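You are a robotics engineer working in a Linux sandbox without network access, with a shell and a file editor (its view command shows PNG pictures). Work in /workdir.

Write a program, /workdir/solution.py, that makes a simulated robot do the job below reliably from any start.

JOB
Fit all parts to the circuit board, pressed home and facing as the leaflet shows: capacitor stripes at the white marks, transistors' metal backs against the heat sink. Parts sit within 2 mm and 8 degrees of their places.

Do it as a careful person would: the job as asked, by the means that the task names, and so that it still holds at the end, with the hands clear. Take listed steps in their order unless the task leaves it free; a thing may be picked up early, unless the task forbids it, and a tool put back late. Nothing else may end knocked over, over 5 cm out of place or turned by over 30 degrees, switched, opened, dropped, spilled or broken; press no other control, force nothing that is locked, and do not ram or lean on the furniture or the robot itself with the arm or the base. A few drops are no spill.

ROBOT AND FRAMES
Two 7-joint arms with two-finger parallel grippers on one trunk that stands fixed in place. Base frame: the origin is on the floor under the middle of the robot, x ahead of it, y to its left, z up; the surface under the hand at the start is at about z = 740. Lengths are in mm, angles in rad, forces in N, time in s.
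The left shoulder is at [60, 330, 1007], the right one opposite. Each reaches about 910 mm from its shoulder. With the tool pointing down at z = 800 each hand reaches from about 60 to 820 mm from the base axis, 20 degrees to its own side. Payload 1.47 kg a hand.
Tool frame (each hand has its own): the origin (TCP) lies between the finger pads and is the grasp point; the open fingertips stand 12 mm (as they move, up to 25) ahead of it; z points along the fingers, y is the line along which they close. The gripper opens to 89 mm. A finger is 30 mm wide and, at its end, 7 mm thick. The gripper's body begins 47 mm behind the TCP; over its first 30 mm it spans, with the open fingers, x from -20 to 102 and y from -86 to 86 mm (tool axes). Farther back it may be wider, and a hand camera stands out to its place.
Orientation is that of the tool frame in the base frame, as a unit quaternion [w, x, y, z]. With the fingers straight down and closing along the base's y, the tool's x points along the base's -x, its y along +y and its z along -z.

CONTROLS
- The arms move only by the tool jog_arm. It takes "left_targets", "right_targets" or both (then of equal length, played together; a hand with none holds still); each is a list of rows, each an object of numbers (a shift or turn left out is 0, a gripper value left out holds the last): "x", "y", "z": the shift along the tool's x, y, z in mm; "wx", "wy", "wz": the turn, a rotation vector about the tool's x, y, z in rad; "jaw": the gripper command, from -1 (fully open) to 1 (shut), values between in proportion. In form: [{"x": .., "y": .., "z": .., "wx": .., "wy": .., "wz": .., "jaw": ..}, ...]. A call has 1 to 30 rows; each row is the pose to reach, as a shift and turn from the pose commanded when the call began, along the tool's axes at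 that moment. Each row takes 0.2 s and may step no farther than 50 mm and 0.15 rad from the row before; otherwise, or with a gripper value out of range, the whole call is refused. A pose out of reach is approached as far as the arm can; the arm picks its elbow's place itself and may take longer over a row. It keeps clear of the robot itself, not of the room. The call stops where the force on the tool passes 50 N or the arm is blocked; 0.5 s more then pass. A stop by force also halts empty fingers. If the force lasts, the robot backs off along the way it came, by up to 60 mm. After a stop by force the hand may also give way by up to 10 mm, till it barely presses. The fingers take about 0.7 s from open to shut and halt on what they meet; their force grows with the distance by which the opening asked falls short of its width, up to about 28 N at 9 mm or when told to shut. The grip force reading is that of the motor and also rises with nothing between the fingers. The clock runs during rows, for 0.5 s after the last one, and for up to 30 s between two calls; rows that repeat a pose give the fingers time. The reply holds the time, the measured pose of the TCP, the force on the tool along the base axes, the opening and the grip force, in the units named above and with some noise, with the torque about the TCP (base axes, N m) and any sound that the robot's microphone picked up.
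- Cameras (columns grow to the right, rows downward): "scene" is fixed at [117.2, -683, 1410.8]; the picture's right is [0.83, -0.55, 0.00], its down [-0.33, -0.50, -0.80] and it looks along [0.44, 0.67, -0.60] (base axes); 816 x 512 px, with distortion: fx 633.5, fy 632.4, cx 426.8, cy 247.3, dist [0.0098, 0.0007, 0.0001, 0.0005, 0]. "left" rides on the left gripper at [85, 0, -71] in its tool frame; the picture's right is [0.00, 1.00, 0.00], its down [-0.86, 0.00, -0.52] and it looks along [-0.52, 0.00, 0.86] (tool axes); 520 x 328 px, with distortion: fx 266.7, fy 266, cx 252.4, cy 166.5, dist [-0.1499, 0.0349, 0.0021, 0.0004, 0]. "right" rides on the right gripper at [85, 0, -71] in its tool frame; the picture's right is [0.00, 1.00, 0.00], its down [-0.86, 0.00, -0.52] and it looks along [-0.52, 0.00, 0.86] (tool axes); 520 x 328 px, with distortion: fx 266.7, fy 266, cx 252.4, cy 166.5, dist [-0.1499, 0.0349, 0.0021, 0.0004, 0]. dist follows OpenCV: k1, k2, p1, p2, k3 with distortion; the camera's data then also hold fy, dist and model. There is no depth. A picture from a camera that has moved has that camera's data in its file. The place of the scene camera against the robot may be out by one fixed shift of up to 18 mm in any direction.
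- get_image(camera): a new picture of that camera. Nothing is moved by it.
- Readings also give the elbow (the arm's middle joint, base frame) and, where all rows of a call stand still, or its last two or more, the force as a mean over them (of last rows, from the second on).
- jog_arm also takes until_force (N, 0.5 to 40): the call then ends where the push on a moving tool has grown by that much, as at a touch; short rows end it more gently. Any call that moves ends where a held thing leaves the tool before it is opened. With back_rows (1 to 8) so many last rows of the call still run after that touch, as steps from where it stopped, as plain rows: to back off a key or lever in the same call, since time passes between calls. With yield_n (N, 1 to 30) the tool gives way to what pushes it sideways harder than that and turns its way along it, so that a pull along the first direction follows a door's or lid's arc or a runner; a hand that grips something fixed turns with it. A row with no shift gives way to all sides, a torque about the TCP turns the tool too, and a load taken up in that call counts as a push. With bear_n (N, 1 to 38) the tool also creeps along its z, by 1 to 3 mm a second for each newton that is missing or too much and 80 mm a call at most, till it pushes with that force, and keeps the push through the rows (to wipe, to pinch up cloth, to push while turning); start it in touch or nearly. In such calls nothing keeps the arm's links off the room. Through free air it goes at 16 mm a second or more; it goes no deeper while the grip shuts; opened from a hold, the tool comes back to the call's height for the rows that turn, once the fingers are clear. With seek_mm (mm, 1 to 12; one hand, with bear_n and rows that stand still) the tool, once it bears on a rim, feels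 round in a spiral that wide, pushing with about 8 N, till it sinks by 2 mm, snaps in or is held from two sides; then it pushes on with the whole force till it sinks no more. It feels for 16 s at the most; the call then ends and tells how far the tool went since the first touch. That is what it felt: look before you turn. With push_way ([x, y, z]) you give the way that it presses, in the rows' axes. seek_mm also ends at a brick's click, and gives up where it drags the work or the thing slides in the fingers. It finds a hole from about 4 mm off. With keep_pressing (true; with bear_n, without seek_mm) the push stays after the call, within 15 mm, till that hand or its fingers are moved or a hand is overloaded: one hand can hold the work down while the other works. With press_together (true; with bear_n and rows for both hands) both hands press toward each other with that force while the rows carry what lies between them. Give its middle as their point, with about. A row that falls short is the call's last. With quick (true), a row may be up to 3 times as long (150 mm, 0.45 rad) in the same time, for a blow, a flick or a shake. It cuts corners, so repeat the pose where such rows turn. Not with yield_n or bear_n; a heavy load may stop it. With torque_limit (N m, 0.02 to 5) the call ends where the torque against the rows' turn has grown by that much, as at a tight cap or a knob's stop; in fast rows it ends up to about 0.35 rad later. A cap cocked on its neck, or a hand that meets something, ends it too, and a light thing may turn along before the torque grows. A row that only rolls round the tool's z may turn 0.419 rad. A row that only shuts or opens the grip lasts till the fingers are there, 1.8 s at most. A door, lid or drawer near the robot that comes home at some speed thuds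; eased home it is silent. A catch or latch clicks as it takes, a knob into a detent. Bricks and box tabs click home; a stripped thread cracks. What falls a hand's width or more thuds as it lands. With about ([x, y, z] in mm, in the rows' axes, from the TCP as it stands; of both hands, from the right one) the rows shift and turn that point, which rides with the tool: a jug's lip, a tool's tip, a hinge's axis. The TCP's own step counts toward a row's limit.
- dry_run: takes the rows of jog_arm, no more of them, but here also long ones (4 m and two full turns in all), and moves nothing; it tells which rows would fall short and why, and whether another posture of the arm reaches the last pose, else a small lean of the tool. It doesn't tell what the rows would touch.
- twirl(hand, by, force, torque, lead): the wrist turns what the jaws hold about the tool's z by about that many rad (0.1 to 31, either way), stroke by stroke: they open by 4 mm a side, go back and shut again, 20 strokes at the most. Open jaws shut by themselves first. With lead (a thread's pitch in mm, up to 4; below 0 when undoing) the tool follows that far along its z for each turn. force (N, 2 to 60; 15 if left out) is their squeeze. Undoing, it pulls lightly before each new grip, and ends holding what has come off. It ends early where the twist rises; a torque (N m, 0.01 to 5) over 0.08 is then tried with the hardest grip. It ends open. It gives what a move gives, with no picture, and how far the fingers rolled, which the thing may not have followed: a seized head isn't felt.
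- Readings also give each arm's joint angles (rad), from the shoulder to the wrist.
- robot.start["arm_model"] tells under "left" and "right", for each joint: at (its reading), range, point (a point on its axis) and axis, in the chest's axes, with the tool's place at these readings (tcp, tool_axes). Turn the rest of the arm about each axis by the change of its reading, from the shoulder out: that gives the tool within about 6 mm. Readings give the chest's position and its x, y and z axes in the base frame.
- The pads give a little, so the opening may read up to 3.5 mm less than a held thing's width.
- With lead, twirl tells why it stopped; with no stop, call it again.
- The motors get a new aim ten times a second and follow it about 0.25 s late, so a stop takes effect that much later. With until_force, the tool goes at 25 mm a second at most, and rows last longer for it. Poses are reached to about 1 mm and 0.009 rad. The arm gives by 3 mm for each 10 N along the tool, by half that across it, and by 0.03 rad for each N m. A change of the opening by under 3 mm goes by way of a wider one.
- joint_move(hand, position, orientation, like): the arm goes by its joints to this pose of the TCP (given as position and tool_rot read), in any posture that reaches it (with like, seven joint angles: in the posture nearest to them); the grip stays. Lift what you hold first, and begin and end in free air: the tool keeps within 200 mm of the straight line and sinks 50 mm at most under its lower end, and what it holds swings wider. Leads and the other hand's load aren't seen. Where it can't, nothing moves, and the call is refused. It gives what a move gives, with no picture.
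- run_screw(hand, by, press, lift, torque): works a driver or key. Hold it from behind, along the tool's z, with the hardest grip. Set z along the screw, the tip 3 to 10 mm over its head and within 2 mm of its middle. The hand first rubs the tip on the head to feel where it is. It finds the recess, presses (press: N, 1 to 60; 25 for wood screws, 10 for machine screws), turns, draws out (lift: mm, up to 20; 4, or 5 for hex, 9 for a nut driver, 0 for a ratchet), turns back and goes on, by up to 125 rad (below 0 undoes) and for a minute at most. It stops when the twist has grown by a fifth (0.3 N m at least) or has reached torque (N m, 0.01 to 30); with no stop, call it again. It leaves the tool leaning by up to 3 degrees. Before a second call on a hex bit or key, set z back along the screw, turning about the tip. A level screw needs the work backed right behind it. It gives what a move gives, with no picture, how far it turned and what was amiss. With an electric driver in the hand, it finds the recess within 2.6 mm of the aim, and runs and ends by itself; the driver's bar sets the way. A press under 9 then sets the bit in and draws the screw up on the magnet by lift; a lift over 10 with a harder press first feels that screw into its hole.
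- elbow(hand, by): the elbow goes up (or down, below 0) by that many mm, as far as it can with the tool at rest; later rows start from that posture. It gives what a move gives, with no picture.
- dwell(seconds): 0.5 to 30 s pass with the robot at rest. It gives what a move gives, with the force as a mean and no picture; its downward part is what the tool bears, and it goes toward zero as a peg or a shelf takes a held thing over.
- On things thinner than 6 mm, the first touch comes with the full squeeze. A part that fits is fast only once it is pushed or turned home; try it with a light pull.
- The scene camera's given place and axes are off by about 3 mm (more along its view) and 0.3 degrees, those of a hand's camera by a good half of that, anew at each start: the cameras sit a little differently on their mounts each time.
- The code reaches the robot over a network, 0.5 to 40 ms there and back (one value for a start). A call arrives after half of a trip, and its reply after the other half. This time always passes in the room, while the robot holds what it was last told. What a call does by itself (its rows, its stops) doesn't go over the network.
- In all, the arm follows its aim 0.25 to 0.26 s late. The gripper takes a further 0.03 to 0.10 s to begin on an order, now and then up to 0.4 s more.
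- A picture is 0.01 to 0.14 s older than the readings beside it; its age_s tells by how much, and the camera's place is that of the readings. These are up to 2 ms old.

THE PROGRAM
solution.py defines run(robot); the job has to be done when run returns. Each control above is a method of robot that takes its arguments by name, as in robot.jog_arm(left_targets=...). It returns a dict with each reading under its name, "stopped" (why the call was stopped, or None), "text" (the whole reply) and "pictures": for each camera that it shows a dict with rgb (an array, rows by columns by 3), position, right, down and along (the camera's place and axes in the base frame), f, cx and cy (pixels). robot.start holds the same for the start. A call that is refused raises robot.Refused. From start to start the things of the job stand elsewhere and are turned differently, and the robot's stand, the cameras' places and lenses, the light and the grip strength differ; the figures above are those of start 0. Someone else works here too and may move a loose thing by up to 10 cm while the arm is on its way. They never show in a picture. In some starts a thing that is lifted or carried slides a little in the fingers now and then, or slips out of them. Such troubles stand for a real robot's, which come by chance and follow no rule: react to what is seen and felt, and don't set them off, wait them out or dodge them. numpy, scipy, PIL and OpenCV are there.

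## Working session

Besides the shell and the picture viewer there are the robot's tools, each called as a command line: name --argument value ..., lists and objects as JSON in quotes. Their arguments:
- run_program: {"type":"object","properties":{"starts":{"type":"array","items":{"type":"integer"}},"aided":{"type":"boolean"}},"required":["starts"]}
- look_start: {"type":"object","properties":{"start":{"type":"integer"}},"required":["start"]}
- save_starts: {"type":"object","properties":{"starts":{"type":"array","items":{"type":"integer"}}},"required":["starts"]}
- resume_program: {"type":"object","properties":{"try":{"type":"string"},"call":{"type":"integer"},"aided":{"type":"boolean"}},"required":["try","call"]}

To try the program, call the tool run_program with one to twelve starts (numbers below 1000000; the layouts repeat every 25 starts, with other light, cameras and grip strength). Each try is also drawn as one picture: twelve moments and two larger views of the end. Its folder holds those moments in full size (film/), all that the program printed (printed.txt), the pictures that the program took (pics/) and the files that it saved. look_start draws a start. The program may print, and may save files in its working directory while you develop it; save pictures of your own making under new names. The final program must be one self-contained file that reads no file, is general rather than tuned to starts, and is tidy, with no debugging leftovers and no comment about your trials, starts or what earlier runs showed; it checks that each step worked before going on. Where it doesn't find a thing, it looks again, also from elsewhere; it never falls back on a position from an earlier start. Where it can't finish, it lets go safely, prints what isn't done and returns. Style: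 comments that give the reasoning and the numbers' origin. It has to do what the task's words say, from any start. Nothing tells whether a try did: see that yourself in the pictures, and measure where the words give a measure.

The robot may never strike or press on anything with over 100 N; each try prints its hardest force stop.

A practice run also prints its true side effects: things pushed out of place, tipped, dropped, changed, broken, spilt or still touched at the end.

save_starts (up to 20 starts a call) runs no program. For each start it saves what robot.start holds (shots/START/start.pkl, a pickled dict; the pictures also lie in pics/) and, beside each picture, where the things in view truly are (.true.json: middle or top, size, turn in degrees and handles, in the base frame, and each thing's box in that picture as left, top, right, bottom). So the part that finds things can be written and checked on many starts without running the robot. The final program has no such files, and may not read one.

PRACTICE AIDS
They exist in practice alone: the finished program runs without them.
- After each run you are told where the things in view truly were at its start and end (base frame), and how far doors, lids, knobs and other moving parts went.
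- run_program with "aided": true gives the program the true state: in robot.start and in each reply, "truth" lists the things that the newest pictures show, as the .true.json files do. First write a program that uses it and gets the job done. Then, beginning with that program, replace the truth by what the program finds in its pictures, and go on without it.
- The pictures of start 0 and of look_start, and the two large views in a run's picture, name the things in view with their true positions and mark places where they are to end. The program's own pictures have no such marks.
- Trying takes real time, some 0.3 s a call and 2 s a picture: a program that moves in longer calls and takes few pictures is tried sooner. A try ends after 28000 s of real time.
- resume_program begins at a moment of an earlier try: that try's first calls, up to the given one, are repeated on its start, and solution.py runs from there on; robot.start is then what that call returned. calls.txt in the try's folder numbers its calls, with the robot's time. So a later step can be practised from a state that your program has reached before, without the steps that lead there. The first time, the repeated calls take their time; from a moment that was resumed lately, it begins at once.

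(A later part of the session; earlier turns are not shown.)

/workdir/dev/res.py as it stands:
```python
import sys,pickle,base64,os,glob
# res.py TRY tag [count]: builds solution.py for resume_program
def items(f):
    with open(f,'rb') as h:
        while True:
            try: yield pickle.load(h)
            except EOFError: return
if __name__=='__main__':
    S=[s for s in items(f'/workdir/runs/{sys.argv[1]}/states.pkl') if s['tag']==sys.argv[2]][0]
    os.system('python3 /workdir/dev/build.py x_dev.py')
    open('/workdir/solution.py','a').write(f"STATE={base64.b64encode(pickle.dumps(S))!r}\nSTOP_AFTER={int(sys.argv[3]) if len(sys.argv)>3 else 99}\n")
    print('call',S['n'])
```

```bash
cd /workdir; cat src/m7*.py; cat dev/x_dev.py dev/x_exp.py dev/exp.py dev/x_e1.py
```

```text
# ---------------------------------------------------------------- choosing grasps
# A grasp is the tool's pose in the part's frame, the width held and a cost. Costs are in
# one loose unit: 1 is about what a lean of 35 degrees or a 4 mm shallow grip adds in risk.

GRASP = np.dtype([("pose", float, (4, 4)), ("width", float), ("cost", float)])
PASS_COST = 2.5  # of handing a part from one hand to the other
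ABOVE = 52.0  # so high over its home, a part's pins clear the heat sink, the tallest part
PICK_SPARE, RELEASE_SPARE = 2.5, 1.3  # the least that each finger stands off a part when the hand is open


def grasp_list(rows):
    return np.array(rows, GRASP).view(np.recarray)


def joined(*lists):
    return np.concatenate(lists).view(np.recarray)


def with_costs(grasps, cost):
    grasps = grasps.copy()
    grasps.cost = cost
    return grasps


def sample(grasps, count):
    """Some of the grasps that are possible: the cheapest, and others of every sort."""
    grasps = grasps[np.isfinite(grasps.cost)]
    order = np.argsort(grasps.cost)
    return grasps[np.r_[order[:count // 4], RANDOM.permutation(order[count // 4:])][:count]]


def hands(T, widths, spare):
    """The boxes of hands at these tool poses, with all that they sweep when opened by spare a side."""
    boxes = np.empty((len(T), len(hand_boxes(OPEN)), 4, 4))
    for width in set(widths):
        boxes[widths == width] = placed(T[widths == width], hand_boxes(width, width + 2 * spare))
    return boxes


def without_clashes(kind, grasps):
    """Nothing but the pads may touch the part; its boxes are up to 1.5 mm too large where it is round."""
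    return grasps[gaps(hands(grasps.pose, grasps.width + 3.2, 0)[:, :4], kind.boxes, 1) > 0]


@functools.cache
def square_grasps(kind):
    """Grasps on opposite faces: every 15 degrees round each closing axis, at several depths and side shifts."""
    rows = []
    for axis, width, bulk, extra in kind.holds:
        points = (np.indices((9, 9, 9)).reshape(3, -1).T / 4 - 1) * bulk[3, :3] @ bulk[:3, :3].T
        points = points[abs(points @ axis) < 0.01]
        for z in turn(rad(np.arange(0, 360, 15))[:, None] * axis) @ (X if abs(axis[2]) > 0.5 else Z):
            R = facing(z, np.cross(axis, z))
            across, _, along = (points @ R).T
            half, deep = across.max(), 2 * along.max()
            sides = [0, 17, -17, 36, -36] if half > 40 else [0] + [
                s * (half + PAD_HALF - covered) for covered in (7, 10, 14, 19) if covered < 2 * half - 3 for s in (1, -1)]
            for side, depth in itertools.product(sides, {*np.minimum([5.5, 7, 9, 12, 16, 21], deep + 4), deep - 1.6, deep - 2.3}):
                end = depth - deep / 2
                inside = np.minimum(np.minimum(end - along, along - end + 30), PAD_HALF - abs(across - side))
                if inside.max() > np.clip(deep - 2.5, 1, 3.5) and depth < 30:
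                    touched = points[inside > 0]
                    length = np.sqrt(12 * touched.var(0).sum()) + 0.1
                    lever = norm(bulk[:3, 3] + touched.mean(0) - kind.middle)
                    cost = extra + 4 / inside.max() + 6 / length + lever / 40
                    T = pose(R, bulk[:3, 3] + R @ (side, 0, end - tip(width)))
                    rows += [(T, width, cost), (T @ pose(turn(np.pi * Z)), width, cost)]
    return without_clashes(kind, grasp_list(rows))


def rough_grasps(part):
    """Grasps from above on whatever sticks out, for a part whose faces can't be got at. It will turn in them."""
    kind, rows = part.kind, []
    points = np.r_[kind.edges[:, :3], kind.points[kind.few]]
    # The headings count from the part's most level axis, so that some of them are square to it.
    level = part.pose[:3, np.argmin(abs(part.pose[2, :3]) - 0.3 * Y * (kind.radius > 50))]
    turns = turn(np.arctan2(level[1], level[0]) * Z) @ downward_turns((0, 12, 22, 33, 45), 90 if kind.radius > 50 else 15)
    sides = (0, 17, -17, 36, -36) if kind.radius > 50 else (0, 9, -9, 16, -16)
    for R in part.pose[:3, :3].T @ turns[abs(turns[:, 2, 1]) < 0.4]:
        p = (points - kind.middle) @ R
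        for side, depth in itertools.product(sides, (2.7, 3.6, 5, 7, 10, 14, 20)):
            end = p[:, 2].min() + depth
            inside = np.minimum(end - p[:, 2], PAD_HALF - abs(p[:, 0] - side))
            near, firm = p[inside > -1, 1], p[inside > min(2.5, depth / 2)]
            # The widest points must lie well inside the pads, and so nearly opposite that friction holds.
            if len(firm) and max(5, np.ptp(near) - 1) < np.ptp(firm[:, 1]) < 70:
                a, b = (firm[s * firm[:, 1] > (s * firm[:, 1]).max() - 0.7].mean(0) for s in (1, -1))
                width, skew = np.ceil(np.ptp(near)), norm((a - b)[::2]) / (a - b)[1]
                T = pose(R, kind.middle + R @ (side, (near.max() + near.min()) / 2, end - tip(width)))
                rows += [(T, width, 3 + 8 * skew + 10 / depth + norm(a + b) / 40)] * int(skew < 0.6)
    return grasp_list(rows)


def lean(T):
    return np.arccos(np.clip(-T[..., 2, 2], -1, 1))


def hovering(arm, T):
    """The pose that a hand comes to a grasp from: above all loose parts, and easier to reach."""
    return shift(15 * Z + 15 * unit((arm.shoulder - T[..., :3, 3]) * (1, 1, 0))) @ T @ shift(-55 * Z)


def reach_costs(arm, P, grasps, picking, obstacles):
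    """What it costs to pick up or to fit a part at P with these grasps; inf where it can't be done.

    obstacles: sets of boxes, each with the least gap that the open hand must leave to it.
    """
    T = P @ grasps.pose
    most_lean, spare, before = (62, PICK_SPARE, hovering(arm, T)) if picking else (48, RELEASE_SPARE, shift(ABOVE * Z) @ T)
    cost = np.where(lean(T) < rad(most_lean), grasps.cost + (lean(T) / rad(35)) ** 2, np.inf)
    for boxes, least in obstacles:
        k = np.flatnonzero(np.isfinite(cost))
        if len(k) and len(boxes):
            near = boxes[gaps(boxes[:, None], box(*(P[:3, 3, None] + [-330, 330]))[None], 1) < 1]
            gap = gaps(hands(T[k], grasps.width[k], spare), near, 4)
            cost[k] += np.where(gap > least, 0.06 * (4 - gap) ** 2 + 3 * (gap < 1), np.inf)
    # Solving for the joints is slow, so only the 150 best and 350 others are tried.
    k = np.argsort(cost)[:np.isfinite(cost).sum()]
    k = np.r_[k[:150], RANDOM.permutation(k[150:])[:350]]
    total, awkward = np.full(len(cost), np.inf), np.zeros(len(cost))
    for poses in (T, before):
        q, more = arm.solve(poses[k])
        awkward[k] += more / 2
        k = k[np.isfinite(more) & (gaps(arm.links(q), obstacles[0][0], 15) >= 15)]
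    total[k] = cost[k] + awkward[k]
    return total


def passing_costs(givers, takers):
    """For each pair of grasps, the taker's cost plus that of passing; inf where the jaws would meet."""
    def jaws(grasps):
        boxes = grasps.pose @ shift((tip(grasps.width)[:, None] - 20) * Z)
        boxes[:, 3, :3] = np.array([PAD_HALF, 6.5, 20]) + grasps.width[:, None] / 2 * Y
        return boxes[:, None]

    i, j = np.indices((len(givers), len(takers))).reshape(2, -1)
    # The hands' bodies need their fingers to point at least 70 degrees apart.
    apart = np.arccos(np.clip((givers.pose[i, :3, 2] * takers.pose[j, :3, 2]).sum(1), -1, 1))
    gap = np.full(len(i), -1.0)
    k = np.flatnonzero(apart > rad(70))
    gap[k] = gaps(jaws(givers)[i[k]], jaws(takers)[j[k]], 5)
    cost = PASS_COST + takers.cost[j] + 0.1 * (5 - gap) ** 2 + 0.3 * abs(apart - rad(105))
    return np.where(gap > 1.8, cost, np.inf).reshape(len(givers), len(takers))


class Plan:
    """The ways to bring a part of one kind to one home, as things stand on the board."""

    def __init__(self, cell, kind, home):
        self.cell, self.kind, self.home = cell, kind, home
        self.hard = np.concatenate([cell.fixed()] + [p.boxes() for p in cell.parts if p.fitted])
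        self.grasps, self.known_takers = square_grasps(kind), {}
        self.fitters = {arm: sample(with_costs(self.grasps, self.fitting_costs(arm, self.grasps).min(0)), 160)
                        for arm in cell.arms}

    def fitting_costs(self, arm, grasps, least=1.2):
        """Of pressing the part home with these grasps, for each way that it may face."""
        off_centre = norm(apply(grasps.pose, 18 * Z)[:, :2], axis=1) / 40
        return np.array([reach_costs(arm, self.home @ way, grasps, False, [(self.hard, least)]) + off_centre
                         for way in self.kind.ways])

    def takers(self, arm):
        """Grasps with which this arm may take the part over: to fit it, or to hand it back."""
        if arm not in self.known_takers:
            grasps = sample(self.grasps, 400)
            back = passing_costs(grasps, self.fitters[arm.other]).min(1, initial=np.inf)
            self.known_takers[arm] = joined(self.fitters[arm], sample(with_costs(grasps, grasps.cost + back), 140))
        return self.known_takers[arm]

    def picks(self, arm, part, grasps):
        """Those of the grasps that pick the part up, the best first, with the cost of the whole way home."""
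        # The fingers may brush other loose parts aside.
        hard = np.concatenate([self.hard, arm.other.resting_room()])
        costs = reach_costs(arm, part.pose, grasps, True, [(hard, 1.2), (self.cell.loose(part), -4)])
        grasps = sample(with_costs(grasps, costs), 400)
        onward = self.fitting_costs(arm, with_costs(grasps, 0)).min(0)
        if len(grasps) and (grasps.cost + onward).min() > 4:
            onward = np.minimum(onward, passing_costs(grasps, self.takers(arm.other)).min(1, initial=np.inf))
        # A part that can't be brought home from where it lies can still be laid down elsewhere.
        grasps.cost += np.minimum(onward, 15)
        return grasps[np.argsort(grasps.cost)]

    def best_pick(self, part):
        """The arm and the grasp to pick the part up with. Grasps like those that failed on it cost more."""
        best = None
        for rough in (False, True):
            if rough and best and best[1].cost < 14:
                break
            grasps = rough_grasps(part) if rough else self.grasps
            for failed in part.failed_grasps:
                grasps = with_costs(grasps, grasps.cost + 3 * (abs(grasps.pose[:, :3, 1] @ failed[:3, 1]) > 0.9)
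                                    * (1 + (grasps.pose[:, :3, 2] @ failed[:3, 2] > 0.9)) / 2)
            for arm in self.cell.arms:
                for grasp in self.picks(arm, part, grasps)[:1]:
                    if not best or grasp.cost < best[1].cost:
                        best = arm, grasp
        if not best:
            raise Setback("no hand can get at it")
        return best

    def handover(self, giver, held):
        """The best taker's grasp for a part held so, and the part's pose for the handover; or None."""
        takers = self.takers(giver.other)
        takers = with_costs(takers, passing_costs(held, takers)[0])
        takers = takers[np.isfinite(takers.cost)]
        takers = takers[gaps(hands(takers.pose, takers.width, 4), hands(held.pose, held.width, 4)[0], 2) > 1.5]
        for taker in takers[np.argsort(takers.cost)][:12]:
            P = meeting_pose(giver, held[0], taker, self.kind)
            if P is not None:
                return taker, P
        return None


def stations(holder, count):
    """A choice of places for the hands to meet, and their costs.

    As a part may slip, the best are low over the nearer foam pad, far from the board and the bench's edge.
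    """
    places = np.array(list(itertools.product((-130, -70, -10, 40), (-250, -195, -100, 0, 100, 195, 250),
                                             (70, 95, 130, 180))), float)
    x, y, z = places.T
    floor = support(places)
    cost = (z / 100 + np.maximum(0, -x) / 130 + 1.3 * (floor > FOAM_TOP) + 0.2 * (floor < FOAM_TOP)
            + abs(y - holder.tool[1, 3]) / 700)
    k = RANDOM.choice(len(places), count, p=np.exp(-cost) / np.exp(-cost).sum())
    return places[k], cost[k]


def meeting_pose(giver, given, taken, kind):
    """A pose of the part in which both arms reach their grasps, each coming from its own side; or None."""
    a, b = given.pose[:3, 2], taken.pose[:3, 2]
    # Turned so, the fingers form a V that opens upward; it may also lean and swivel.
    V = facing(-giver.sign * Y, -Z) @ facing(a - b, a + b + (0.003, 0.002, 0.001)).T
    leans = np.arange(0, 360, 30) if norm(a + b) < 0.8 else np.arange(-60, 61, 20)
    R = np.array([turn(rad(swivel) * Z) @ turn(rad(tip_over) * X) @ turn(rad(roll) * Y) @ V
                  for swivel in (-30, 0, 30) for tip_over in (-20, 0, 20) for roll in leans])
    places, cost = stations(giver, 300)
    R = RANDOM.choice(R, len(places))
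    P = pose(R, places - R @ kind.middle)
    obstacles, bodies = giver.cell.obstacles(), []
    for arm, grasp, back in ((giver.other, taken, 60), (giver, given, 60), (giver.other, taken, 0), (giver, given, 0)):
        T = P @ grasp.pose @ shift(-back * Z)
        q, awkward = arm.solve(T)
        body = arm.body(q, T, hand_boxes(grasp.width, grasp.width + 12))
        keep = np.isfinite(awkward) & (gaps(body, obstacles, 25) > 24)
        P, cost, bodies = P[keep], (cost + awkward / 2 + lean(T) ** 2 / 8)[keep], [b[keep] for b in bodies + [body]]
    # The last five boxes are the wrist and the links.
    cost[np.minimum(gaps(bodies[2][:, -5:], bodies[3]), gaps(bodies[3][:, -5:], bodies[2])) < 20] = np.inf
    return P[cost.argmin()] if np.isfinite(cost).any() else None


# ===== development logging =====
import pickle,time,traceback,os,sys
np.set_printoptions(suppress=True,precision=2,linewidth=200)
NAMES={'power transistor':'transistor','heat sink':'heat sink','capacitor':'capacitor','relay':'relay','choke coil':'choke','screw terminal':'terminal','yellow blade fuse':'yellow fuse','orange blade fuse':'orange fuse','logic card':'logic card'}
class D: log=None; truth=[]; n=0; cell=None; fits=[]; pics=[]; depth=0; t0=time.time(); setbacks=[]; stage=[]; counts={}
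def L(*a): print(f"{D.cell.readings['time_s']:6.0f}",' '*len(D.stage),*a,file=D.log,flush=True)
def terr(kind,T):
    c=(kind.corners.max(0)+kind.corners.min(0))/2; b=D.cell.right.base[:3,3]
    b0=np.r_[np.round((b[:2]-[45,11])/50)*50+[45,11],770.]
    ts=[t for t in D.truth if NAMES.get(t['name'])==kind.name]
    if not ts: return ''
    t=min(ts,key=lambda t:norm(apply(T,c)+b0-t['centre'])); best=None
    for W in kind.ways:
        R=(T@W)[:3,:3]@turn(-np.pi/2*Z)
        e=(np.degrees(np.arctan2(R[1,0],R[0,0]))-t['yaw']+180)%360-180,np.degrees(np.arccos(np.clip(R[2,2],-1,1)))-t['tilt']
        if best is None or abs(e[0])<abs(best[0]): best=e
    return f"ERR{(apply(T,c)+b0-t['centre']).round(1)} yaw{best[0]:.0f} tilt{best[1]:.0f}({t['tilt']})"
def fs(f): return f"q{f.quality:.2f} c{f.colour:.2f}{f.colours.round(1)} o{f.outline:.2f} lead{min(9999,getattr(f,'lead',0)):.0f}"
def dp(kind,A,B): return f"d{(apply(A,kind.middle)-apply(B,kind.middle)).round(1)} {np.degrees(angle(inv(A)@B)):.1f}deg"
def wrap(owner,name,before=None,after=None):
    g=globals(); f=getattr(owner,name) if owner else g[name]
    def w(*a,**k):
        if before: L(name,before(*a,**k))
        D.stage.append(name); D.counts[name]=D.counts.get(name,0)+1
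        try: r=f(*a,**k)
        except Setback as e:
            if not hasattr(e,'seen'): e.seen=1; L('SETBACK',e); D.setbacks.append(f"{D.now}@{D.cell.readings['time_s']:.0f} {name}: {e}")
            raise
        finally: D.stage.pop()
        if after:
            s=after(r,*a,**k)
            if s: L('=',name,s)
        return r
    setattr(owner,name,w) if owner else g.__setitem__(name,w)
D.now='survey'
def save_state(cell,tag):
    st=cell.robot.start
    with open('states.pkl','ab') as f: pickle.dump(dict(tag=tag,n=D.n,arms={a.side:(a.base,a.mount,a.balance,a.parked) for a in cell.arms},leaflet=cell.leaflet,unexplored=cell.unexplored,
        parts=[(p.kind.name,p.pose,p.home) for p in cell.parts],start={'arm_model':st['arm_model'],'chest axes':st['chest axes'],'chest position':st['chest position'],'pictures':{'scene':{'position':st['pictures']['scene']['position']}}},readings={k:v for k,v in cell.readings.items() if k not in('pictures','truth','arm_model')}),f)
def _fill(cell,kind,home):
    r=_fill2(cell,kind,home); save_state(cell,D.now); return r+f" call {D.n}"
def _fill2(cell,kind,home): D.now=f"{kind.name}{[id(h) for h in kind.homes].index(id(home))+1}"; return f"######## {D.now} cpu {time.process_time():.0f} real {time.time()-D.t0:.0f}"
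def gdesc(g): return f"w{g.width:.1f} cost{g.cost:.1f} z{g.pose[:3,2].round(1)} y{g.pose[:3,1].round(1)} tip{apply(g.pose,tip(g.width)*Z).round(1)}"
wrap(None,'fill',_fill)
wrap(Cell,'survey'); wrap(Cell,'look_at',lambda c,p,l:f"{p.kind.name} {p.middle.round()} z{p.pose[:3,2]}")
wrap(Cell,'next_part'); wrap(Cell,'search',lambda c,k,p,l:f'{k.name} {len(p)} pictures {l}'); wrap(Cell,'take_stock',None,lambda r,c,p:' '.join(['MISSING']+[k.name for k in c.kinds if len(k.homes)>sum(x.kind is k for x in c.parts)])); wrap(Plan,'best_pick'); wrap(Cell,'overview',lambda c,a,*s:a.side)
wrap(None,'find_leaflet',None,lambda r,p:f"{r[0][:3,3].round()} {r[1]:.2f}")
wrap(None,'locate',None,lambda r,k,*a,**kw:None if 'find_parts' in D.stage else 'none' if r is None else f"{k.name} {fs(r)} {dp(k,r.pose,kw['seeds'][0])} {terr(k,r.pose)}")
_FP=find_parts
def find_parts(*a,**k):
    g=_FP(*a,**k)
    while True:
        D.stage.append('find_parts')
        try: x=next(g,None)
        finally: D.stage.pop()
        if x is None: return
        L('found',f"{x.kind.name} {x.middle.round()} q{x.fit.quality:.1f} {terr(x.kind,x.pose)}"); yield x
_R=refine
def refine(kind,T,views,*a,**k):
    r=_R(kind,T,views,*a,**k)
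    if D.stage[-1:]==['check_fitted']: L('there',fs(Fit(kind,*r)),dp(kind,r[0],T))
    return r
wrap(None,'pick_up',lambda a,p,g:f"{a.side} {gdesc(g)} lean{np.degrees(lean(p.pose@g.pose)):.0f}")
wrap(None,'still_there',None,lambda r,*a:f"{r} {fs(D.lastfit)}")
wrap(None,'close_on',None,lambda r,a,T,w:f"width {a.width} of {w} off {(inv(T)@a.tool)[:3,3].round(1)}")
wrap(None,'inspect',lambda a:a.side,lambda r,a:terr(a.held.kind,a.tool@a.grip))
wrap(None,'fit_in_hand',None,lambda r,k,g,l,w,v:f"{fs(r)} {dp(k,r.pose,g)} w{w:.1f} y{r.pose[1,:3]}")
wrap(None,'hand_over',lambda a,g,P:f"from {a.side} {gdesc(g)} at {P[:3,3].round()}")
wrap(None,'press_home',lambda a,g:f"{a.side} lean{np.degrees(lean(g@inv(a.grip))):.0f}",lambda r,a,g:f"{r} {(inv(g)@a.tool@a.grip)[:3,3].round(1)} {np.degrees(angle(inv(g)@a.tool@a.grip)):.1f}deg")
for n in ('let_go','lay_down','recover','check_fitted'): wrap(None,n,lambda *a,**k:'')
_F=Fit.__init__
def _fi(s,*a): _F(s,*a); D.lastfit=s
Fit.__init__=_fi
_V=View.__init__
def _vi(s,picture,*a,**k): _V(s,picture,*a,**k); s.made=(picture.n,a,k)
View.__init__=_vi
_B=best_fit
def best_fit(kind,T,views,*a,**k):
    r=_B(kind,T,views,*a,**k)
    if 'find_parts' not in D.stage:
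        with open('fits.pkl','ab') as f: pickle.dump(dict(kind=kind.name,now=D.now,stage=list(D.stage),t=D.cell.readings['time_s'],seed=T[0],views=[v.made for v in views],pose=r.pose,text=fs(r),widths=[a.width for a in D.cell.arms],truth=D.truth),f)
    return r
def _photo(self):
    r=D.cell.robot.get_image(camera=self.side); D.n+=1; p=Picture(r['pictures'][self.side],self); p.n=D.n
    old=[t for t in D.truth if not any(u['name']==t['name'] and (norm(np.subtract(u['centre'],t['centre']))<12) for u in r.get('truth',[]))]
    D.truth=(old if D.now=='survey' else [])+list(r.get('truth',[]))
    with open('pics.pkl','ab') as f: pickle.dump(dict(n=D.n,side=self.side,shot={k:v for k,v in p.shot.items() if k!='rgb'},hands=p.hands,tool=self.tool,base=self.base,mount=self.mount,balance=self.balance,stage=list(D.stage),now=D.now,truth=r.get('truth',[])),f)
    return p
Arm.photograph=_photo
_C=Cell.command
LIMIT=3600; REAL=5400
def _cmd(self,name,**k):
    if self.readings['time_s']>LIMIT or time.time()-D.t0>REAL: raise RuntimeError('too long')
    try: r=_C(self,name,**k)
    except Setback:
        D.n+=1; r=self.readings; L(f"#{D.n}",name,'DROP',[g.round() for g in self.gone.values()],[a.width for a in self.arms],str(r['stopped'])[:60]); raise
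    except self.robot.Refused as e: L('REFUSED',name,str(e)[:170],*([getattr(self,k['hand']).joints,np.array(k['like']),bool(getattr(self,k['hand']).held)] if 'like' in k else [])); raise
    D.n+=1; s='left' if 'left_targets' in k or k.get('hand')=='left' else 'right'
    if name=='joint_move' and abs(np.array(r[s+'_joint angles'])-k['like']).max()>0.4: L('POSTURE',s,np.array(r[s+'_joint angles']),np.array(k['like'])); D.setbacks.append('POSTURE')
    heard=[l for l in r['text'].split('\n') if 'heard' in l]
    if r['stopped'] or heard or D.stage[-1:]==['press_home'] or 'bear_n' in k:
        a=getattr(self,s); L(f"#{D.n}",name,s,'F',r[s+'_force'],*(['M',r[s+'_moment'],k.get('bear_n'),'seek'*('seek_mm' in k)] if 'bear_n' in k else []),'w',a.width,(a.tool@a.grip)[:3,3].round(1) if a.held else a.tool[:3,3].round(1),*heard,str(r['stopped'] or '').replace('the force on the tool changed by as much as was asked; the commanded pose now lies on the row\'s line, as far along as the tool got','FORCE')[:260])
    return r
Cell.command=_cmd
_I=Cell.__init__
def _ci(s,robot): _I(s,robot); D.cell=s
Cell.__init__=_ci
_run=run
STATE=None
def resumed(robot):
    import base64
    S=pickle.loads(base64.b64decode(STATE)); robot.start={**S['readings'],**S['start']}; D.n=S['n']
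    def survey(cell):
        K={k.name:k for k in cell.kinds}; cell.bench=np.r_[BENCH,ROOM]; cell.leaflet=S['leaflet']; cell.unexplored=S['unexplored']
        for a in cell.arms: b,m,a.balance,a.parked=S['arms'][a.side]; a.set_frames(b,m)
        for name,T,home in S['parts']:
            p=Part(K[name],T); cell.parts.append(p)
            if home is not None: p.home=[h for h in K[name].homes if np.allclose(h,home)][0]
    Cell.survey=survey
    global fill; f=fill; left=[STOP_AFTER]
    def fill(cell,kind,home):
        if any(p.home is home for p in cell.parts) or left[0]<=0: return None
        left[0]-=1; return f(cell,kind,home)
def run(robot):
    D.log=open('log.txt','w')
    if STATE: resumed(robot)
    try: _run(robot)
    except Exception: print(traceback.format_exc()[-900:]); print(traceback.format_exc(),file=D.log,flush=True)
    import resource
    print('sim',round(D.cell.readings['time_s']),'real',round(time.time()-D.t0),'cpu',round(time.process_time()),'MB',resource.getrusage(0).ru_maxrss//1024,'calls',D.n,'insp',D.counts.get('inspect'),'|',' | '.join(D.setbacks)[:900])

# ===== experiment: skips the survey with a stored state =====
import base64
def start_from_state(robot):
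    SS=pickle.loads(base64.b64decode(STATES)); pos=np.array(robot.start['pictures']['scene']['position'])
    num,S=min(SS.items(),key=lambda s:norm(np.array(s[1]['start']['pictures']['scene']['position'])-pos)); D.num=num
    def survey(cell):
        for a in cell.arms: a.draw_elbow_in()
        K={k.name:k for k in cell.kinds}; cell.bench=np.r_[BENCH,ROOM]; cell.leaflet=S['leaflet']; cell.unexplored=S['unexplored']
        for a in cell.arms: b,m,a.balance,_=S['arms'][a.side]; a.set_frames(b,m)
        for name,T,home in S['parts']: cell.parts.append(Part(K[name],T))
    Cell.survey=survey
    global fill; f=fill
    def fill(cell,kind,home):
        if not wanted(num,kind,home): return None
        r=f(cell,kind,home); D.setbacks.append(f'[{kind.name}: {r}]'); return None
def true_now(arm,kind):
    r=D.cell.robot.get_image(camera=arm.side); D.n+=1
    b=D.cell.right.base[:3,3]; b0=np.r_[np.round((b[:2]-[45,11])/50)*50+[45,11],770.]
    ts=[t for t in r.get('truth',[]) if NAMES.get(t['name'])==kind.name]; at=(arm.tool)[:3,3]+b0
    fx=[(np.array(t['centre'])-b0).round(1).tolist()+[t['yaw'],t['tilt']] for t in r.get('truth',[]) if 'fixt' in t['name']]
    if not ts: return f'TRUE none {fx}'
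    t=min(ts,key=lambda t:norm(at-t['centre']))
    return f"TRUE {(np.array(t['centre'])-b0).round(1)} yaw{t['yaw']} tilt{t['tilt']} fix{fx}"
_bd=bear_down
def bear_down(arm,*a,**k):
    r=_bd(arm,*a,**k); L('   ',true_now(arm,arm.held.kind),f"tool tilt {np.degrees(Rotation.from_matrix((arm.tool@arm.grip)[:3,:3]).as_rotvec()).round(1)}"); return r
_run2=run
def run(robot):
    start_from_state(robot); _run2(robot)
# exp.py x_file.py run[,run] : builds solution.py for an experiment that starts from the stored surveys
import sys,os,glob,pickle,base64
sys.path.insert(0,'/workdir/dev')
from res import items
SS={}
for run in sys.argv[2].split(','):
    for d in glob.glob(f'/workdir/runs/{run}_start*'):
        if os.path.exists(d+'/states.pkl'): SS[int(d.split('start')[1])]=next(items(d+'/states.pkl'))
os.system(f'python3 /workdir/dev/build.py x_dev.py x_exp.py {sys.argv[1]}')
open('/workdir/solution.py','a').write(f"STATES={base64.b64encode(pickle.dumps(SS))!r}\n"); print(sorted(SS))
def wanted(num,kind,home):
    if num==11: return kind.name=='capacitor' and home is kind.homes[0]
    return kind.name in('relay','yellow fuse','orange fuse','logic card')
LIMIT=900; REAL=1700
_pf=pull_free
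def pull_free(arm):
    if D.num!=11: return _pf(arm)
    kind=arm.held.kind; z0=arm.tool[2,3]
    def rep(t): L(t,'dz',round(arm.tool[2,3]-z0,1),'F',arm.reading('force'),'M',arm.reading('moment'),'w',arm.width,true_now(arm,kind),D.cell.readings['stopped'])
    rep('held')
    arm.nudge(16*Z,step=2,until_force=8); rep('lift8')
    up=lambda:(arm.tool[2,:3]).tolist()
    def swing(key,a,n):
        return [{key:float(x)} for x in np.r_[np.linspace(0,a,n+1)[1:],np.linspace(a,-a,2*n+1)[1:],np.linspace(-a,0,n+1)[1:]]]
    arm.jog([{}]*10,bear_n=10,push_way=up()); rep('pull10')
    for key,a in (('wz',0.15),('wx',0.12),('wy',0.12),('wz',0.4),('wx',0.3),('wy',0.3),('wz',0.8)):
        if arm.tool[2,3]-z0>30: break
        rows=swing(key,a,6); kw={}
        if key!='wz': kw['about']=(arm.grip[:3,3]).tolist()
        arm.jog(rows,bear_n=10,push_way=up(),**kw); rep(f'{key}{a}')
    raise RuntimeError('end')
```

```bash
cd /workdir; export OMP_NUM_THREADS=1 OPENBLAS_NUM_THREADS=1; python3 dev/pr.py 018 | cut -c1-260 | head -90; cat runs/019_start11/log.txt | tail -40 | cut -c1-330
```

```text
== 018_start10
92 relay1 l1: F@19.5 b7(2s -1,1,7)@18.5[24.t0] seek12(17s 0,-1,10)@14.2[20.t2] b16(2s 0,1,16)@12.6SNAP[18.t1] True [-0.7 -1.4 2.1] 0.9deg
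222 yello1 r1: F@18.1 b7(2s 0,0,6)@17.1[22.t2] seek12(7s 0,1,-1)@11.5SNAPsank[17.t4] True [-0.7 0.6 1 ] 1.2deg
303 orang1 l28: F@19.3 b7(2s -1,-1,6)@18.4[24.t1] seek12(14s 0,-2,0)@10.1sank[18.t3] b16(2s 2,0,13)@7.9SNAP[16.t2] True [-1.2 -1.4 -2.6] 2.1deg
398 logic1 l1: F@15.7 b7(2s -2,0,7)@14.8[22.t1] seek12(10s 0,0,-1)@10.2SNAPsank[18.t3] True [-0.3 0.1 1.7] 0.5deg
== 018_start11
== 018_start2
50 relay1 l2: F@19.8 b7(1s -2,0,5)@17.2[24.t1] seek12(9s 1,-1,0)@14.5sank[21.t3] b16(2s 0,0,14)@11.7SNAP[19.t3] True [-2 0.2 1.2] 3.6deg
127 yello1 r30: F@17.2 b7(2s -2,-1,7)@15.8[22.t1] seek12(16s 0,1,0)@10.7SNAPsank[17.t5] True [ 0.7 -0.4 0.2] 2.5deg
252 orang1 r17: F@16.6 b7(1s 2,0,6)@15.5[22.t3] seek12(11s 0,1,0)@9.3SNAPsank[17.t1] True [-1.7 -0.2 -1.2] 0.4deg
343 logic1 l1: F@15.9 b7(2s -1,0,6)@14.6[23.t1] seek12(8s 0,0,1)@9.8SNAPsank[18.t2] True [-1 0.6 1.3] 1.6deg
== 018_start3
310 relay1 l1: F@18.4 b7(1s 0,2,7)@17.3[24.t0] seek12(9s 1,0,1)@15.6sank[22.t2] b16(2s 0,0,14)@15.2[22.t2] b24(2s -2,1,23)@11.3SNAP[18.t1] True [ 1.1 -0.2 0.8] 1.3deg
435 yello1 l30: F@19.4 b7(2s 1,0,7)@19.[25.t1] seek12(16s 6,-2,5)@10.6[19.t5] b16(3s 3,1,15)@8.2SNAP[16.t3] True [-0.7 1.4 -2.3] 2.2deg
611 orang1 l0: F@17.1 b7(2s 1,1,7)@16.3[23.t3] seek12(17s 0,-1,7)@10.2[18.t3] b16(2s 0,-1,14)@9.3SNAP[17.t2] True [ 0.8 -1.2 -1.2] 0.9deg
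694 logic1 l0: F@15.2 b7(1s 0,0,5)@14.6[23.t1] seek12(5s 1,0,-1)@9.6SNAPsank[18.t2] True [0.6 0.2 1.1] 1.8deg
== 018_start5
52 relay1 l2: F@18.4 b7(1s 0,0,5)@18.2[27.t1] seek12(10s 0,0,0)@13.1sank[22.t3] b16(2s 0,-1,11)@10.3SNAP[19.t3] True [-0.9 1.1 -0.2] 2.4deg
260 yello1 r1: F@19.3 b7(2s -2,0,7)@17.5[22.t3] seek12(10s 0,0,0)@12.3SNAPsank[17.t1] True [-1.1 -0.6 1.8] 0.7deg
368 orang1 l14: F@19.3 b7(2s -1,2,6)@19.2[25.t1] seek12(16s 1,2,9)@10.5[19.t5] b16(3s 0,2,16)@10.2[18.t5] b24(2s 0,2,23)@9.SNAP[17.t5] True [ 2.9 -1 -1.5] 2.4deg
460 logic1 l1: F@14.8 b7(2s -3,2,6)@14.[24.t1] seek12(6s 0,0,0)@8.1SNAPsank[18.t2] True [-0.6 1 -0.4] 1.3deg
== 018_start6
58 relay1 l1: F@18.8 b7(1s -2,2,9)@17.6[24.t1] seek12(12s -1,-1,1)@13.1SNAPsank[19.t4] True [-1.6 -0.1 2.6] 3.2deg
176 yello1 l14: F@19.5 b7(2s -2,2,7)@18.[22.t1] seek12(13s 0,-1,1)@11.7SNAPsank[17.t3] True [ 0.2 -0.3 1.2] 0.9deg
300 orang1 l1: F@18.4 b7(1s -2,1,5)@17.4[22.t1] seek12(14s 0,0,0)@11.1SNAPsank[16.t1] True [ 0.2 -0.7 0.6] 0.9deg
382 logic1 l0: F@17. b7(2s -1,1,6)@15.9[23.t1] seek12(8s 0,-1,0)@10.6SNAPsank[18.t1] True [-0.8 0.4 2.1] 1.2deg
== 018_start7
81 relay1 l1: F@17.2 b7(1s 0,0,6)@16.8[24.t1] seek12(17s -3,0,4)@13.4[21.t1] b16(2s -2,0,16)@10.6SNAP[18.t0] True [-0.9 -0 0.1] 0.3deg
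214 yello1 r1: F@16.9 b7(2s -2,0,7)@15.7[23.t0] seek12(10s 1,1,0)@9.9SNAPsank[17.t3] True [ 0 0.9 -0.6] 1.5deg
337 orang1 r0: F@21.1 b7(2s -2,-2,7)@19.8[22.t1] seek12(13s 1,0,0)@14.4SNAPsank[17.t4] True [-1.5 -0.3 3.9] 0.8deg
416 logic1 l0: F@15.7 b7(1s 1,0,6)@15.2[23.t1] seek12(4s 0,1,0)@10.5SNAPsank[18.t2] True [-0.4 -0.1 2 ] 1.5deg
    88    wx-0.40 d [11.2  8.7  6.1] F [0.8, -0.6, 0.1] M [0.03, 0.0, 0.03] w 25.1 TRUE [  63. -212.   16.] yaw-91.0 tilt27 fix[[-1.0, -2.0, -4.0, -90.0, 0]]
    95    regripped d [ 0.5  0.4 -0.3] F [0.3, -0.3, -0.5] M [0.05, 0.0, 0.0] w 24.5 TRUE [  61. -221.   11.] yaw-88.0 tilt36 fix[[-1.0, -2.0, -4.0, -90.0, 0]]
    96    wy0.08 d [-0.7  2.4  1.3] F [-0.7, -0.6, -0.3] M [0.0, -0.02, -0.02] w 24.5 TRUE [  61. -219.   14.] yaw-86.0 tilt31 fix[[-1.0, -2.0, -4.0, -90.0, 0]]
    98    wy0.16 d [-2.2  4.3  1.8] F [0.5, -0.4, 0.5] M [0.0, 0.03, 0.01] w 24.5 TRUE [  59. -218.   15.] yaw-85.0 tilt27 fix[[-1.0, -2.0, -4.0, -90.0, 0]]
    99    wy0.24 d [-4.2  5.3  2.2] F [-0.6, 0.7, 0.2] M [0.02, -0.02, -0.04] w 24.5 TRUE [  58. -217.   17.] yaw-84.0 tilt22 fix[[-1.0, -2.0, -4.0, -90.0, 0]]
   100    wy0.32 d [-6.3  7.2  2.4] F [0.0, -0.2, 0.3] M [0.0, 0.02, 0.01] w 24.5 TRUE [  56. -216.   18.] yaw-83.0 tilt17 fix[[-1.0, -2.0, -4.0, -90.0, 0]]
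   101    wy0.40 d [-8.3  9.2  1.8] F [0.2, -0.5, -0.8] M [-0.02, -0.01, -0.01] w 24.5 TRUE [  55. -215.   19.] yaw-82.0 tilt13 fix[[-1.0, -2.0, -4.0, -90.0, 0]]
   109    regripped d [ 0.2 -0.7  0.6] F [-0.3, -0.5, 0.4] M [-0.01, 0.0, 0.03] w 15.8 TRUE [  70. -236.    6.] yaw50.0 tilt90 fix[[-1.0, -2.0, -4.0, -90.0, 0]]
   110    wy-0.08 d [ 2.6 -2.2  2.5] F [0.9, 0.1, 2.2] M [-0.03, -0.08, 0.02] w 15.7 TRUE [  72. -237.    6.] yaw56.0 tilt93 fix[[-1.0, -2.0, -4.0, -90.0, 0]]
   112    wy-0.16 d [ 3.9 -3.4  4.1] F [-0.1, 1.7, 2.9] M [-0.04, -0.16, 0.06] w 15.7 TRUE [  72. -237.    7.] yaw61.0 tilt94 fix[[-1.0, -2.0, -4.0, -90.0, 0]]
   113    #109 jog_arm DROP [array([  58., -218.,    3.])] [89.1, 1.6] None
   113    ended it slipped out of the fingers
Traceback (most recent call last):
  File "solution.py", line 2312, in run
    try: _run(robot)
         ~~~~^^^^^^^
  File "solution.py", line 2178, in run
    todo = [(kind, home, reason) for kind, home, _ in todo if (reason := fill(cell, kind, home))]
                                                                         ~~~~^^^^^^^^^^^^^^^^^^
  File "solution.py", line 2331, in fill
    r=f(cell,kind,home); D.setbacks.append(f'[{kind.name}: {r}]'); return None
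  File "solution.py", line 2210, in w
    try: r=f(*a,**k)
           ~^^^^^^^^
  File "solution.py", line 2155, in fill
    fit_part(plan, part)
    ~~~~~~~~^^^^^^^^^^^^
  File "solution.py", line 2092, in fit_part
    pick_up(arm, part, grasp)
    ~~~~~~~^^^^^^^^^^^^^^^^^^
  File "solution.py", line 2210, in w
    try: r=f(*a,**k)
           ~^^^^^^^^
  File "solution.py", line 1905, in pick_up
    pull_free(arm)
    ~~~~~~~~~^^^^^
  File "solution.py", line 2374, in pull_free
    raise RuntimeError('end')
RuntimeError: end
```

```bash
cd /workdir; cat dev/x_e2.py; head -32 runs/019_start11/log.txt | cut -c1-250; cat runs/019_start11/calls.txt | head -5; ls runs/019_start11 runs | head -80
```

```text
def wanted(num,kind,home): return kind.name=='capacitor' and home is kind.homes[0]
LIMIT=400; REAL=900
def pull_free(arm):
    kind=arm.held.kind; T0=arm.tool; foot=(arm.tool@arm.grip)[:3,3]
    def rep(t): L(t,'d',(arm.tool-T0)[:3,3].round(1),'F',arm.reading('force'),'M',arm.reading('moment'),'w',arm.width,true_now(arm,kind))
    def go(T,n=3):
        arm.slide(T,3,rest=n)
    def regrip():
        held=arm.held; arm.held=None; arm.set_width(34); go(T0); go(T0); arm.set_width(0); arm.held=held
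        arm.jog([{}]*8,yield_n=1); rep('regripped')
    try:
        rep('held'); arm.jog([{}]*8,yield_n=1); rep('relaxed'); T1=arm.tool
        for k in range(1,7):
            arm.jog([{'z':-2.0}]*3); rep(f'up{2*k}')
        regrip(); 
        arm.jog([{'z':-3.0}]*3); rep('up3')
        for a in (0.15,0.15,0.15,0.15,-0.15*6,-0.3):
            n=int(np.ceil(abs(a)/0.08)); arm.jog([{'wz':a*(k+1)/n} for k in range(n)]+[{'wz':a}]*2); rep(f'wz{a}')
        regrip()
        for key in ('wx','wy'):
          for s in (1,-1):
            # about the foot's rim, so that the pins are levered up
            side=np.array([0,-s*12.5,0]) if key=='wx' else np.array([s*12.5,0,0])
            ab=(inv(arm.tool)@np.r_[foot,1])[:3]-side
            for k in range(5):
                arm.jog([{key:s*0.04},{key:s*0.08},{key:s*0.08}],about=ab.tolist()); rep(f'{key}{s*0.08*(k+1):.2f}')
            regrip()
    except Setback as e: L('ended',e)
    raise RuntimeError('end')
     4  fill ######## capacitor1 cpu 3 real 7 call 2
     4    look_at capacitor [  54. -214.   10.] z[-0.   -0.02  1.  ]
    20     = locate orange fuse q1.88 c2.63[2.5 2.7 2.5] o0.66 lead576 d[-0.5 -0.3  1. ] 1.0deg ERR[-0.6 -0.6  0.7] yaw0 tilt1(87)
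    20     = locate capacitor q1.37 c2.12[2.  2.  2.3] o0.48 lead283 d[ 0.1 -0.2 -0.4] 8.3deg ERR[-0.4 -0.2  0.3] yaw4 tilt1(0)
    20   pick_up right w25.0 cost0.6 z[ 0. -0. -1.] y[-0.9 -0.5  0. ] tip[ 0.  -0.   3.3] lean1
    25    = still_there True q1.19 c2.12[2.1] o0.42 lead0
    30    = close_on width 24.4 of 25.0 off [-1.  -0.4 -1.4]
    30    held d [0. 0. 0.] F [1.6, 3.9, 3.1] M [-0.02, 0.82, 0.04] w 24.4 TRUE [  54. -215.    6.] yaw-78.0 tilt0 fix[[-1.0, 0.0, -4.0, -90.0, 0]]
    32    relaxed d [ 0.1 -1.   2.2] F [-3.4, 3.1, 2.9] M [0.96, -0.86, 0.1] w 24.4 TRUE [  53. -215.    6.] yaw-78.0 tilt0 fix[[-1.0, -1.0, -4.0, -90.0, 0]]
    34    up2 d [ 0.1 -1.   4.2] F [2.1, 0.4, -4.1] M [-0.17, 0.01, 0.03] w 24.4 TRUE [  53. -215.    6.] yaw-78.0 tilt0 fix[[-1.0, -1.0, -4.0, -90.0, 0]]
    35    up4 d [-0.4 -0.4  6. ] F [-6.3, -1.9, -1.2] M [-0.03, 0.27, 0.04] w 24.4 TRUE [  53. -215.    6.] yaw-78.0 tilt0 fix[[-1.0, -1.0, -4.0, -90.0, 0]]
    36    up6 d [-0.6 -0.9  8.3] F [0.3, 0.9, -3.5] M [-0.14, 0.23, -0.08] w 24.4 TRUE [  53. -215.    6.] yaw-78.0 tilt0 fix[[-1.0, -1.0, -4.0, -90.0, 0]]
    37    up8 d [-0.3 -0.7 10. ] F [5.7, 3.5, -8.7] M [0.24, -0.48, 0.05] w 24.4 TRUE [  53. -215.    6.] yaw-78.0 tilt0 fix[[-1.0, -1.0, -4.0, -90.0, 0]]
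    38    up10 d [-0.4 -0.7 12.6] F [-2.3, 0.6, -1.7] M [-0.08, 0.28, -0.09] w 24.4 TRUE [  53. -215.    6.] yaw-78.0 tilt0 fix[[-1.0, -1.0, -4.0, -90.0, 0]]
    40    up12 d [ 0.2 -0.7 14. ] F [0.1, 0.1, -4.8] M [-0.12, 0.2, 0.03] w 23.9 TRUE [  53. -215.    6.] yaw-78.0 tilt0 fix[[-1.0, -1.0, -4.0, -90.0, 0]]
    48    regripped d [-2.5  0.3  2.2] F [-0.4, 0.1, 1.6] M [0.15, -0.26, 0.05] w 24.3 TRUE [  53. -215.    6.] yaw-78.0 tilt0 fix[[-2.0, -1.0, -4.0, -90.0, 0]]
    49    up3 d [-2.9  0.8  4.2] F [2.1, 1.5, -9.8] M [0.15, -0.12, -0.14] w 24.3 TRUE [  53. -216.    6.] yaw-78.0 tilt1 fix[[-2.0, -1.0, -4.0, -90.0, 0]]
    51    wz0.15 d [-2.   1.   4.6] F [-5.5, 0.3, -0.7] M [0.14, 0.11, -0.04] w 24.6 TRUE [  53. -216.    6.] yaw-78.0 tilt0 fix[[-1.0, -1.0, -4.0, -90.0, 0]]
    52    wz0.15 d [-1.6  0.8  5.6] F [3.3, 3.7, -4.5] M [0.07, -0.02, -0.11] w 24.6 TRUE [  53. -216.    6.] yaw-78.0 tilt0 fix[[-2.0, -1.0, -4.0, -90.0, 0]]
    53    wz0.15 d [-1.1  0.9  6.1] F [-6.3, -0.8, 3.7] M [0.26, -0.59, 0.05] w 24.4 TRUE [  52. -216.    6.] yaw-78.0 tilt0 fix[[-2.0, -2.0, -4.0, -90.0, 0]]
    55    wz0.15 d [-0.8  0.9  5.5] F [-0.8, 2.1, 5.5] M [0.1, 0.88, -0.02] w 25.0 TRUE [  52. -216.    6.] yaw-78.0 tilt0 fix[[-2.0, -2.0, -4.0, -90.0, 0]]
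    58    wz-0.8999999999999999 d [-4.3 -0.3  3.5] F [-4.5, -2.6, -2.1] M [-0.11, 0.17, 0.1] w 25.0 TRUE [  52. -216.    6.] yaw-78.0 tilt0 fix[[-2.0, -2.0, -4.0, -90.0, 0]]
    60    wz-0.3 d [-3.  -1.7  4.6] F [-6.9, -5.4, 3.9] M [-0.02, 0.46, -0.06] w 25.0 TRUE [  53. -216.    6.] yaw-78.0 tilt0 fix[[-1.0, -2.0, -4.0, -90.0, 0]]
    68    regripped d [-2.4  0.5  2.4] F [-1.3, 0.8, 0.7] M [-0.23, 0.28, 0.01] w 24.5 TRUE [  53. -216.    6.] yaw-78.0 tilt0 fix[[-1.0, -2.0, -4.0, -90.0, 0]]
    69    wx0.08 d [-2.8 -0.8  2.3] F [4.6, 2.4, -1.9] M [-0.17, 0.56, -0.13] w 25.4 TRUE [  53. -216.    6.] yaw-78.0 tilt2 fix[[-1.0, -2.0, -4.0, -90.0, 0]]
    70    wx0.16 d [-4.  -2.9  2.9] F [4.5, 2.7, -1.9] M [-0.22, 0.59, -0.14] w 25.9 TRUE [  53. -217.    7.] yaw-78.0 tilt5 fix[[-1.0, -2.0, -4.0, -90.0, 0]]
    72    wx0.24 d [-6.  -5.   3.2] F [4.6, 1.7, -1.3] M [-0.2, 0.62, -0.13] w 25.8 TRUE [  52. -218.    7.] yaw-77.0 tilt9 fix[[-1.0, -2.0, -4.0, -90.0, 0]]
    73    wx0.32 d [-7.8 -6.8  3.6] F [4.1, 2.2, -1.7] M [-0.06, 0.56, -0.15] w 25.8 TRUE [  51. -219.    8.] yaw-77.0 tilt13 fix[[-1.0, -2.0, -4.0, -90.0, 0]]
    74    wx0.40 d [-10.2 -10.4   4.7] F [2.7, -0.1, -0.4] M [-0.03, 0.15, -0.12] w 25.0 TRUE [  50. -221.    9.] yaw-76.0 tilt21 fix[[-1.0, -2.0, -4.0, -90.0, 0]]
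    82    regripped d [ 1.2 -2.3  3. ] F [-0.7, -0.2, 0.0] M [0.0, 0.03, 0.02] w 25.1 TRUE [  57. -219.   12.] yaw-91.0 tilt14 fix[[-1.0, -2.0, -4.0, -90.0, 0]]
    83    wx-0.08 d [ 3.1 -0.   3.4] F [-0.4, -0.5, 0.3] M [0.0, 0.0, 0.03] w 25.1 TRUE [  58. -218.   13.] yaw-91.0 tilt15 fix[[-1.0, -2.0, -4.0, -90.0, 0]]
    84    wx-0.16 d [5.3 1.4 4.2] F [0.4, -0.9, -0.8] M [-0.01, -0.02, 0.02] w 25.1 TRUE [  60. -217.   14.] yaw-91.0 tilt17 fix[[-1.0, -2.0, -4.0, -90.0, 0]]
1 3.4 s joint_move
2 4.5 s joint_move
3 12.5 s joint_move
4 13.7 s joint_move
5 13.7 s get_image
runs:
003_start5
004_start5
005_start5
005_start6
005_start7
005_start8
006_start10
006_start5
007_start5
008_start5
009_start0
009_start1
009_start11
009_start18
009_start2
009_start22
009_start24
009_start3
009_start4
009_start7
009_start8
009_start9
010_start1
011_start1
012_start18
012_start8
013_start0
013_start22
013_start8
014_start8
015_start8
016_start1
016_start14
016_start17
016_start18
016_start22
016_start8
017_start0
017_start1
017_start10
017_start11
017_start12
017_start2
017_start3
017_start4
017_start5
017_start6
017_start7
017_start9
018_start10
018_start11
018_start2
018_start3
018_start5
018_start6
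018_start7
019_start11

runs/019_start11:
calls.txt
film
film.png
fits.pkl
log.txt
pics
pics.pkl
printed.txt
solution.py
states.pkl
```

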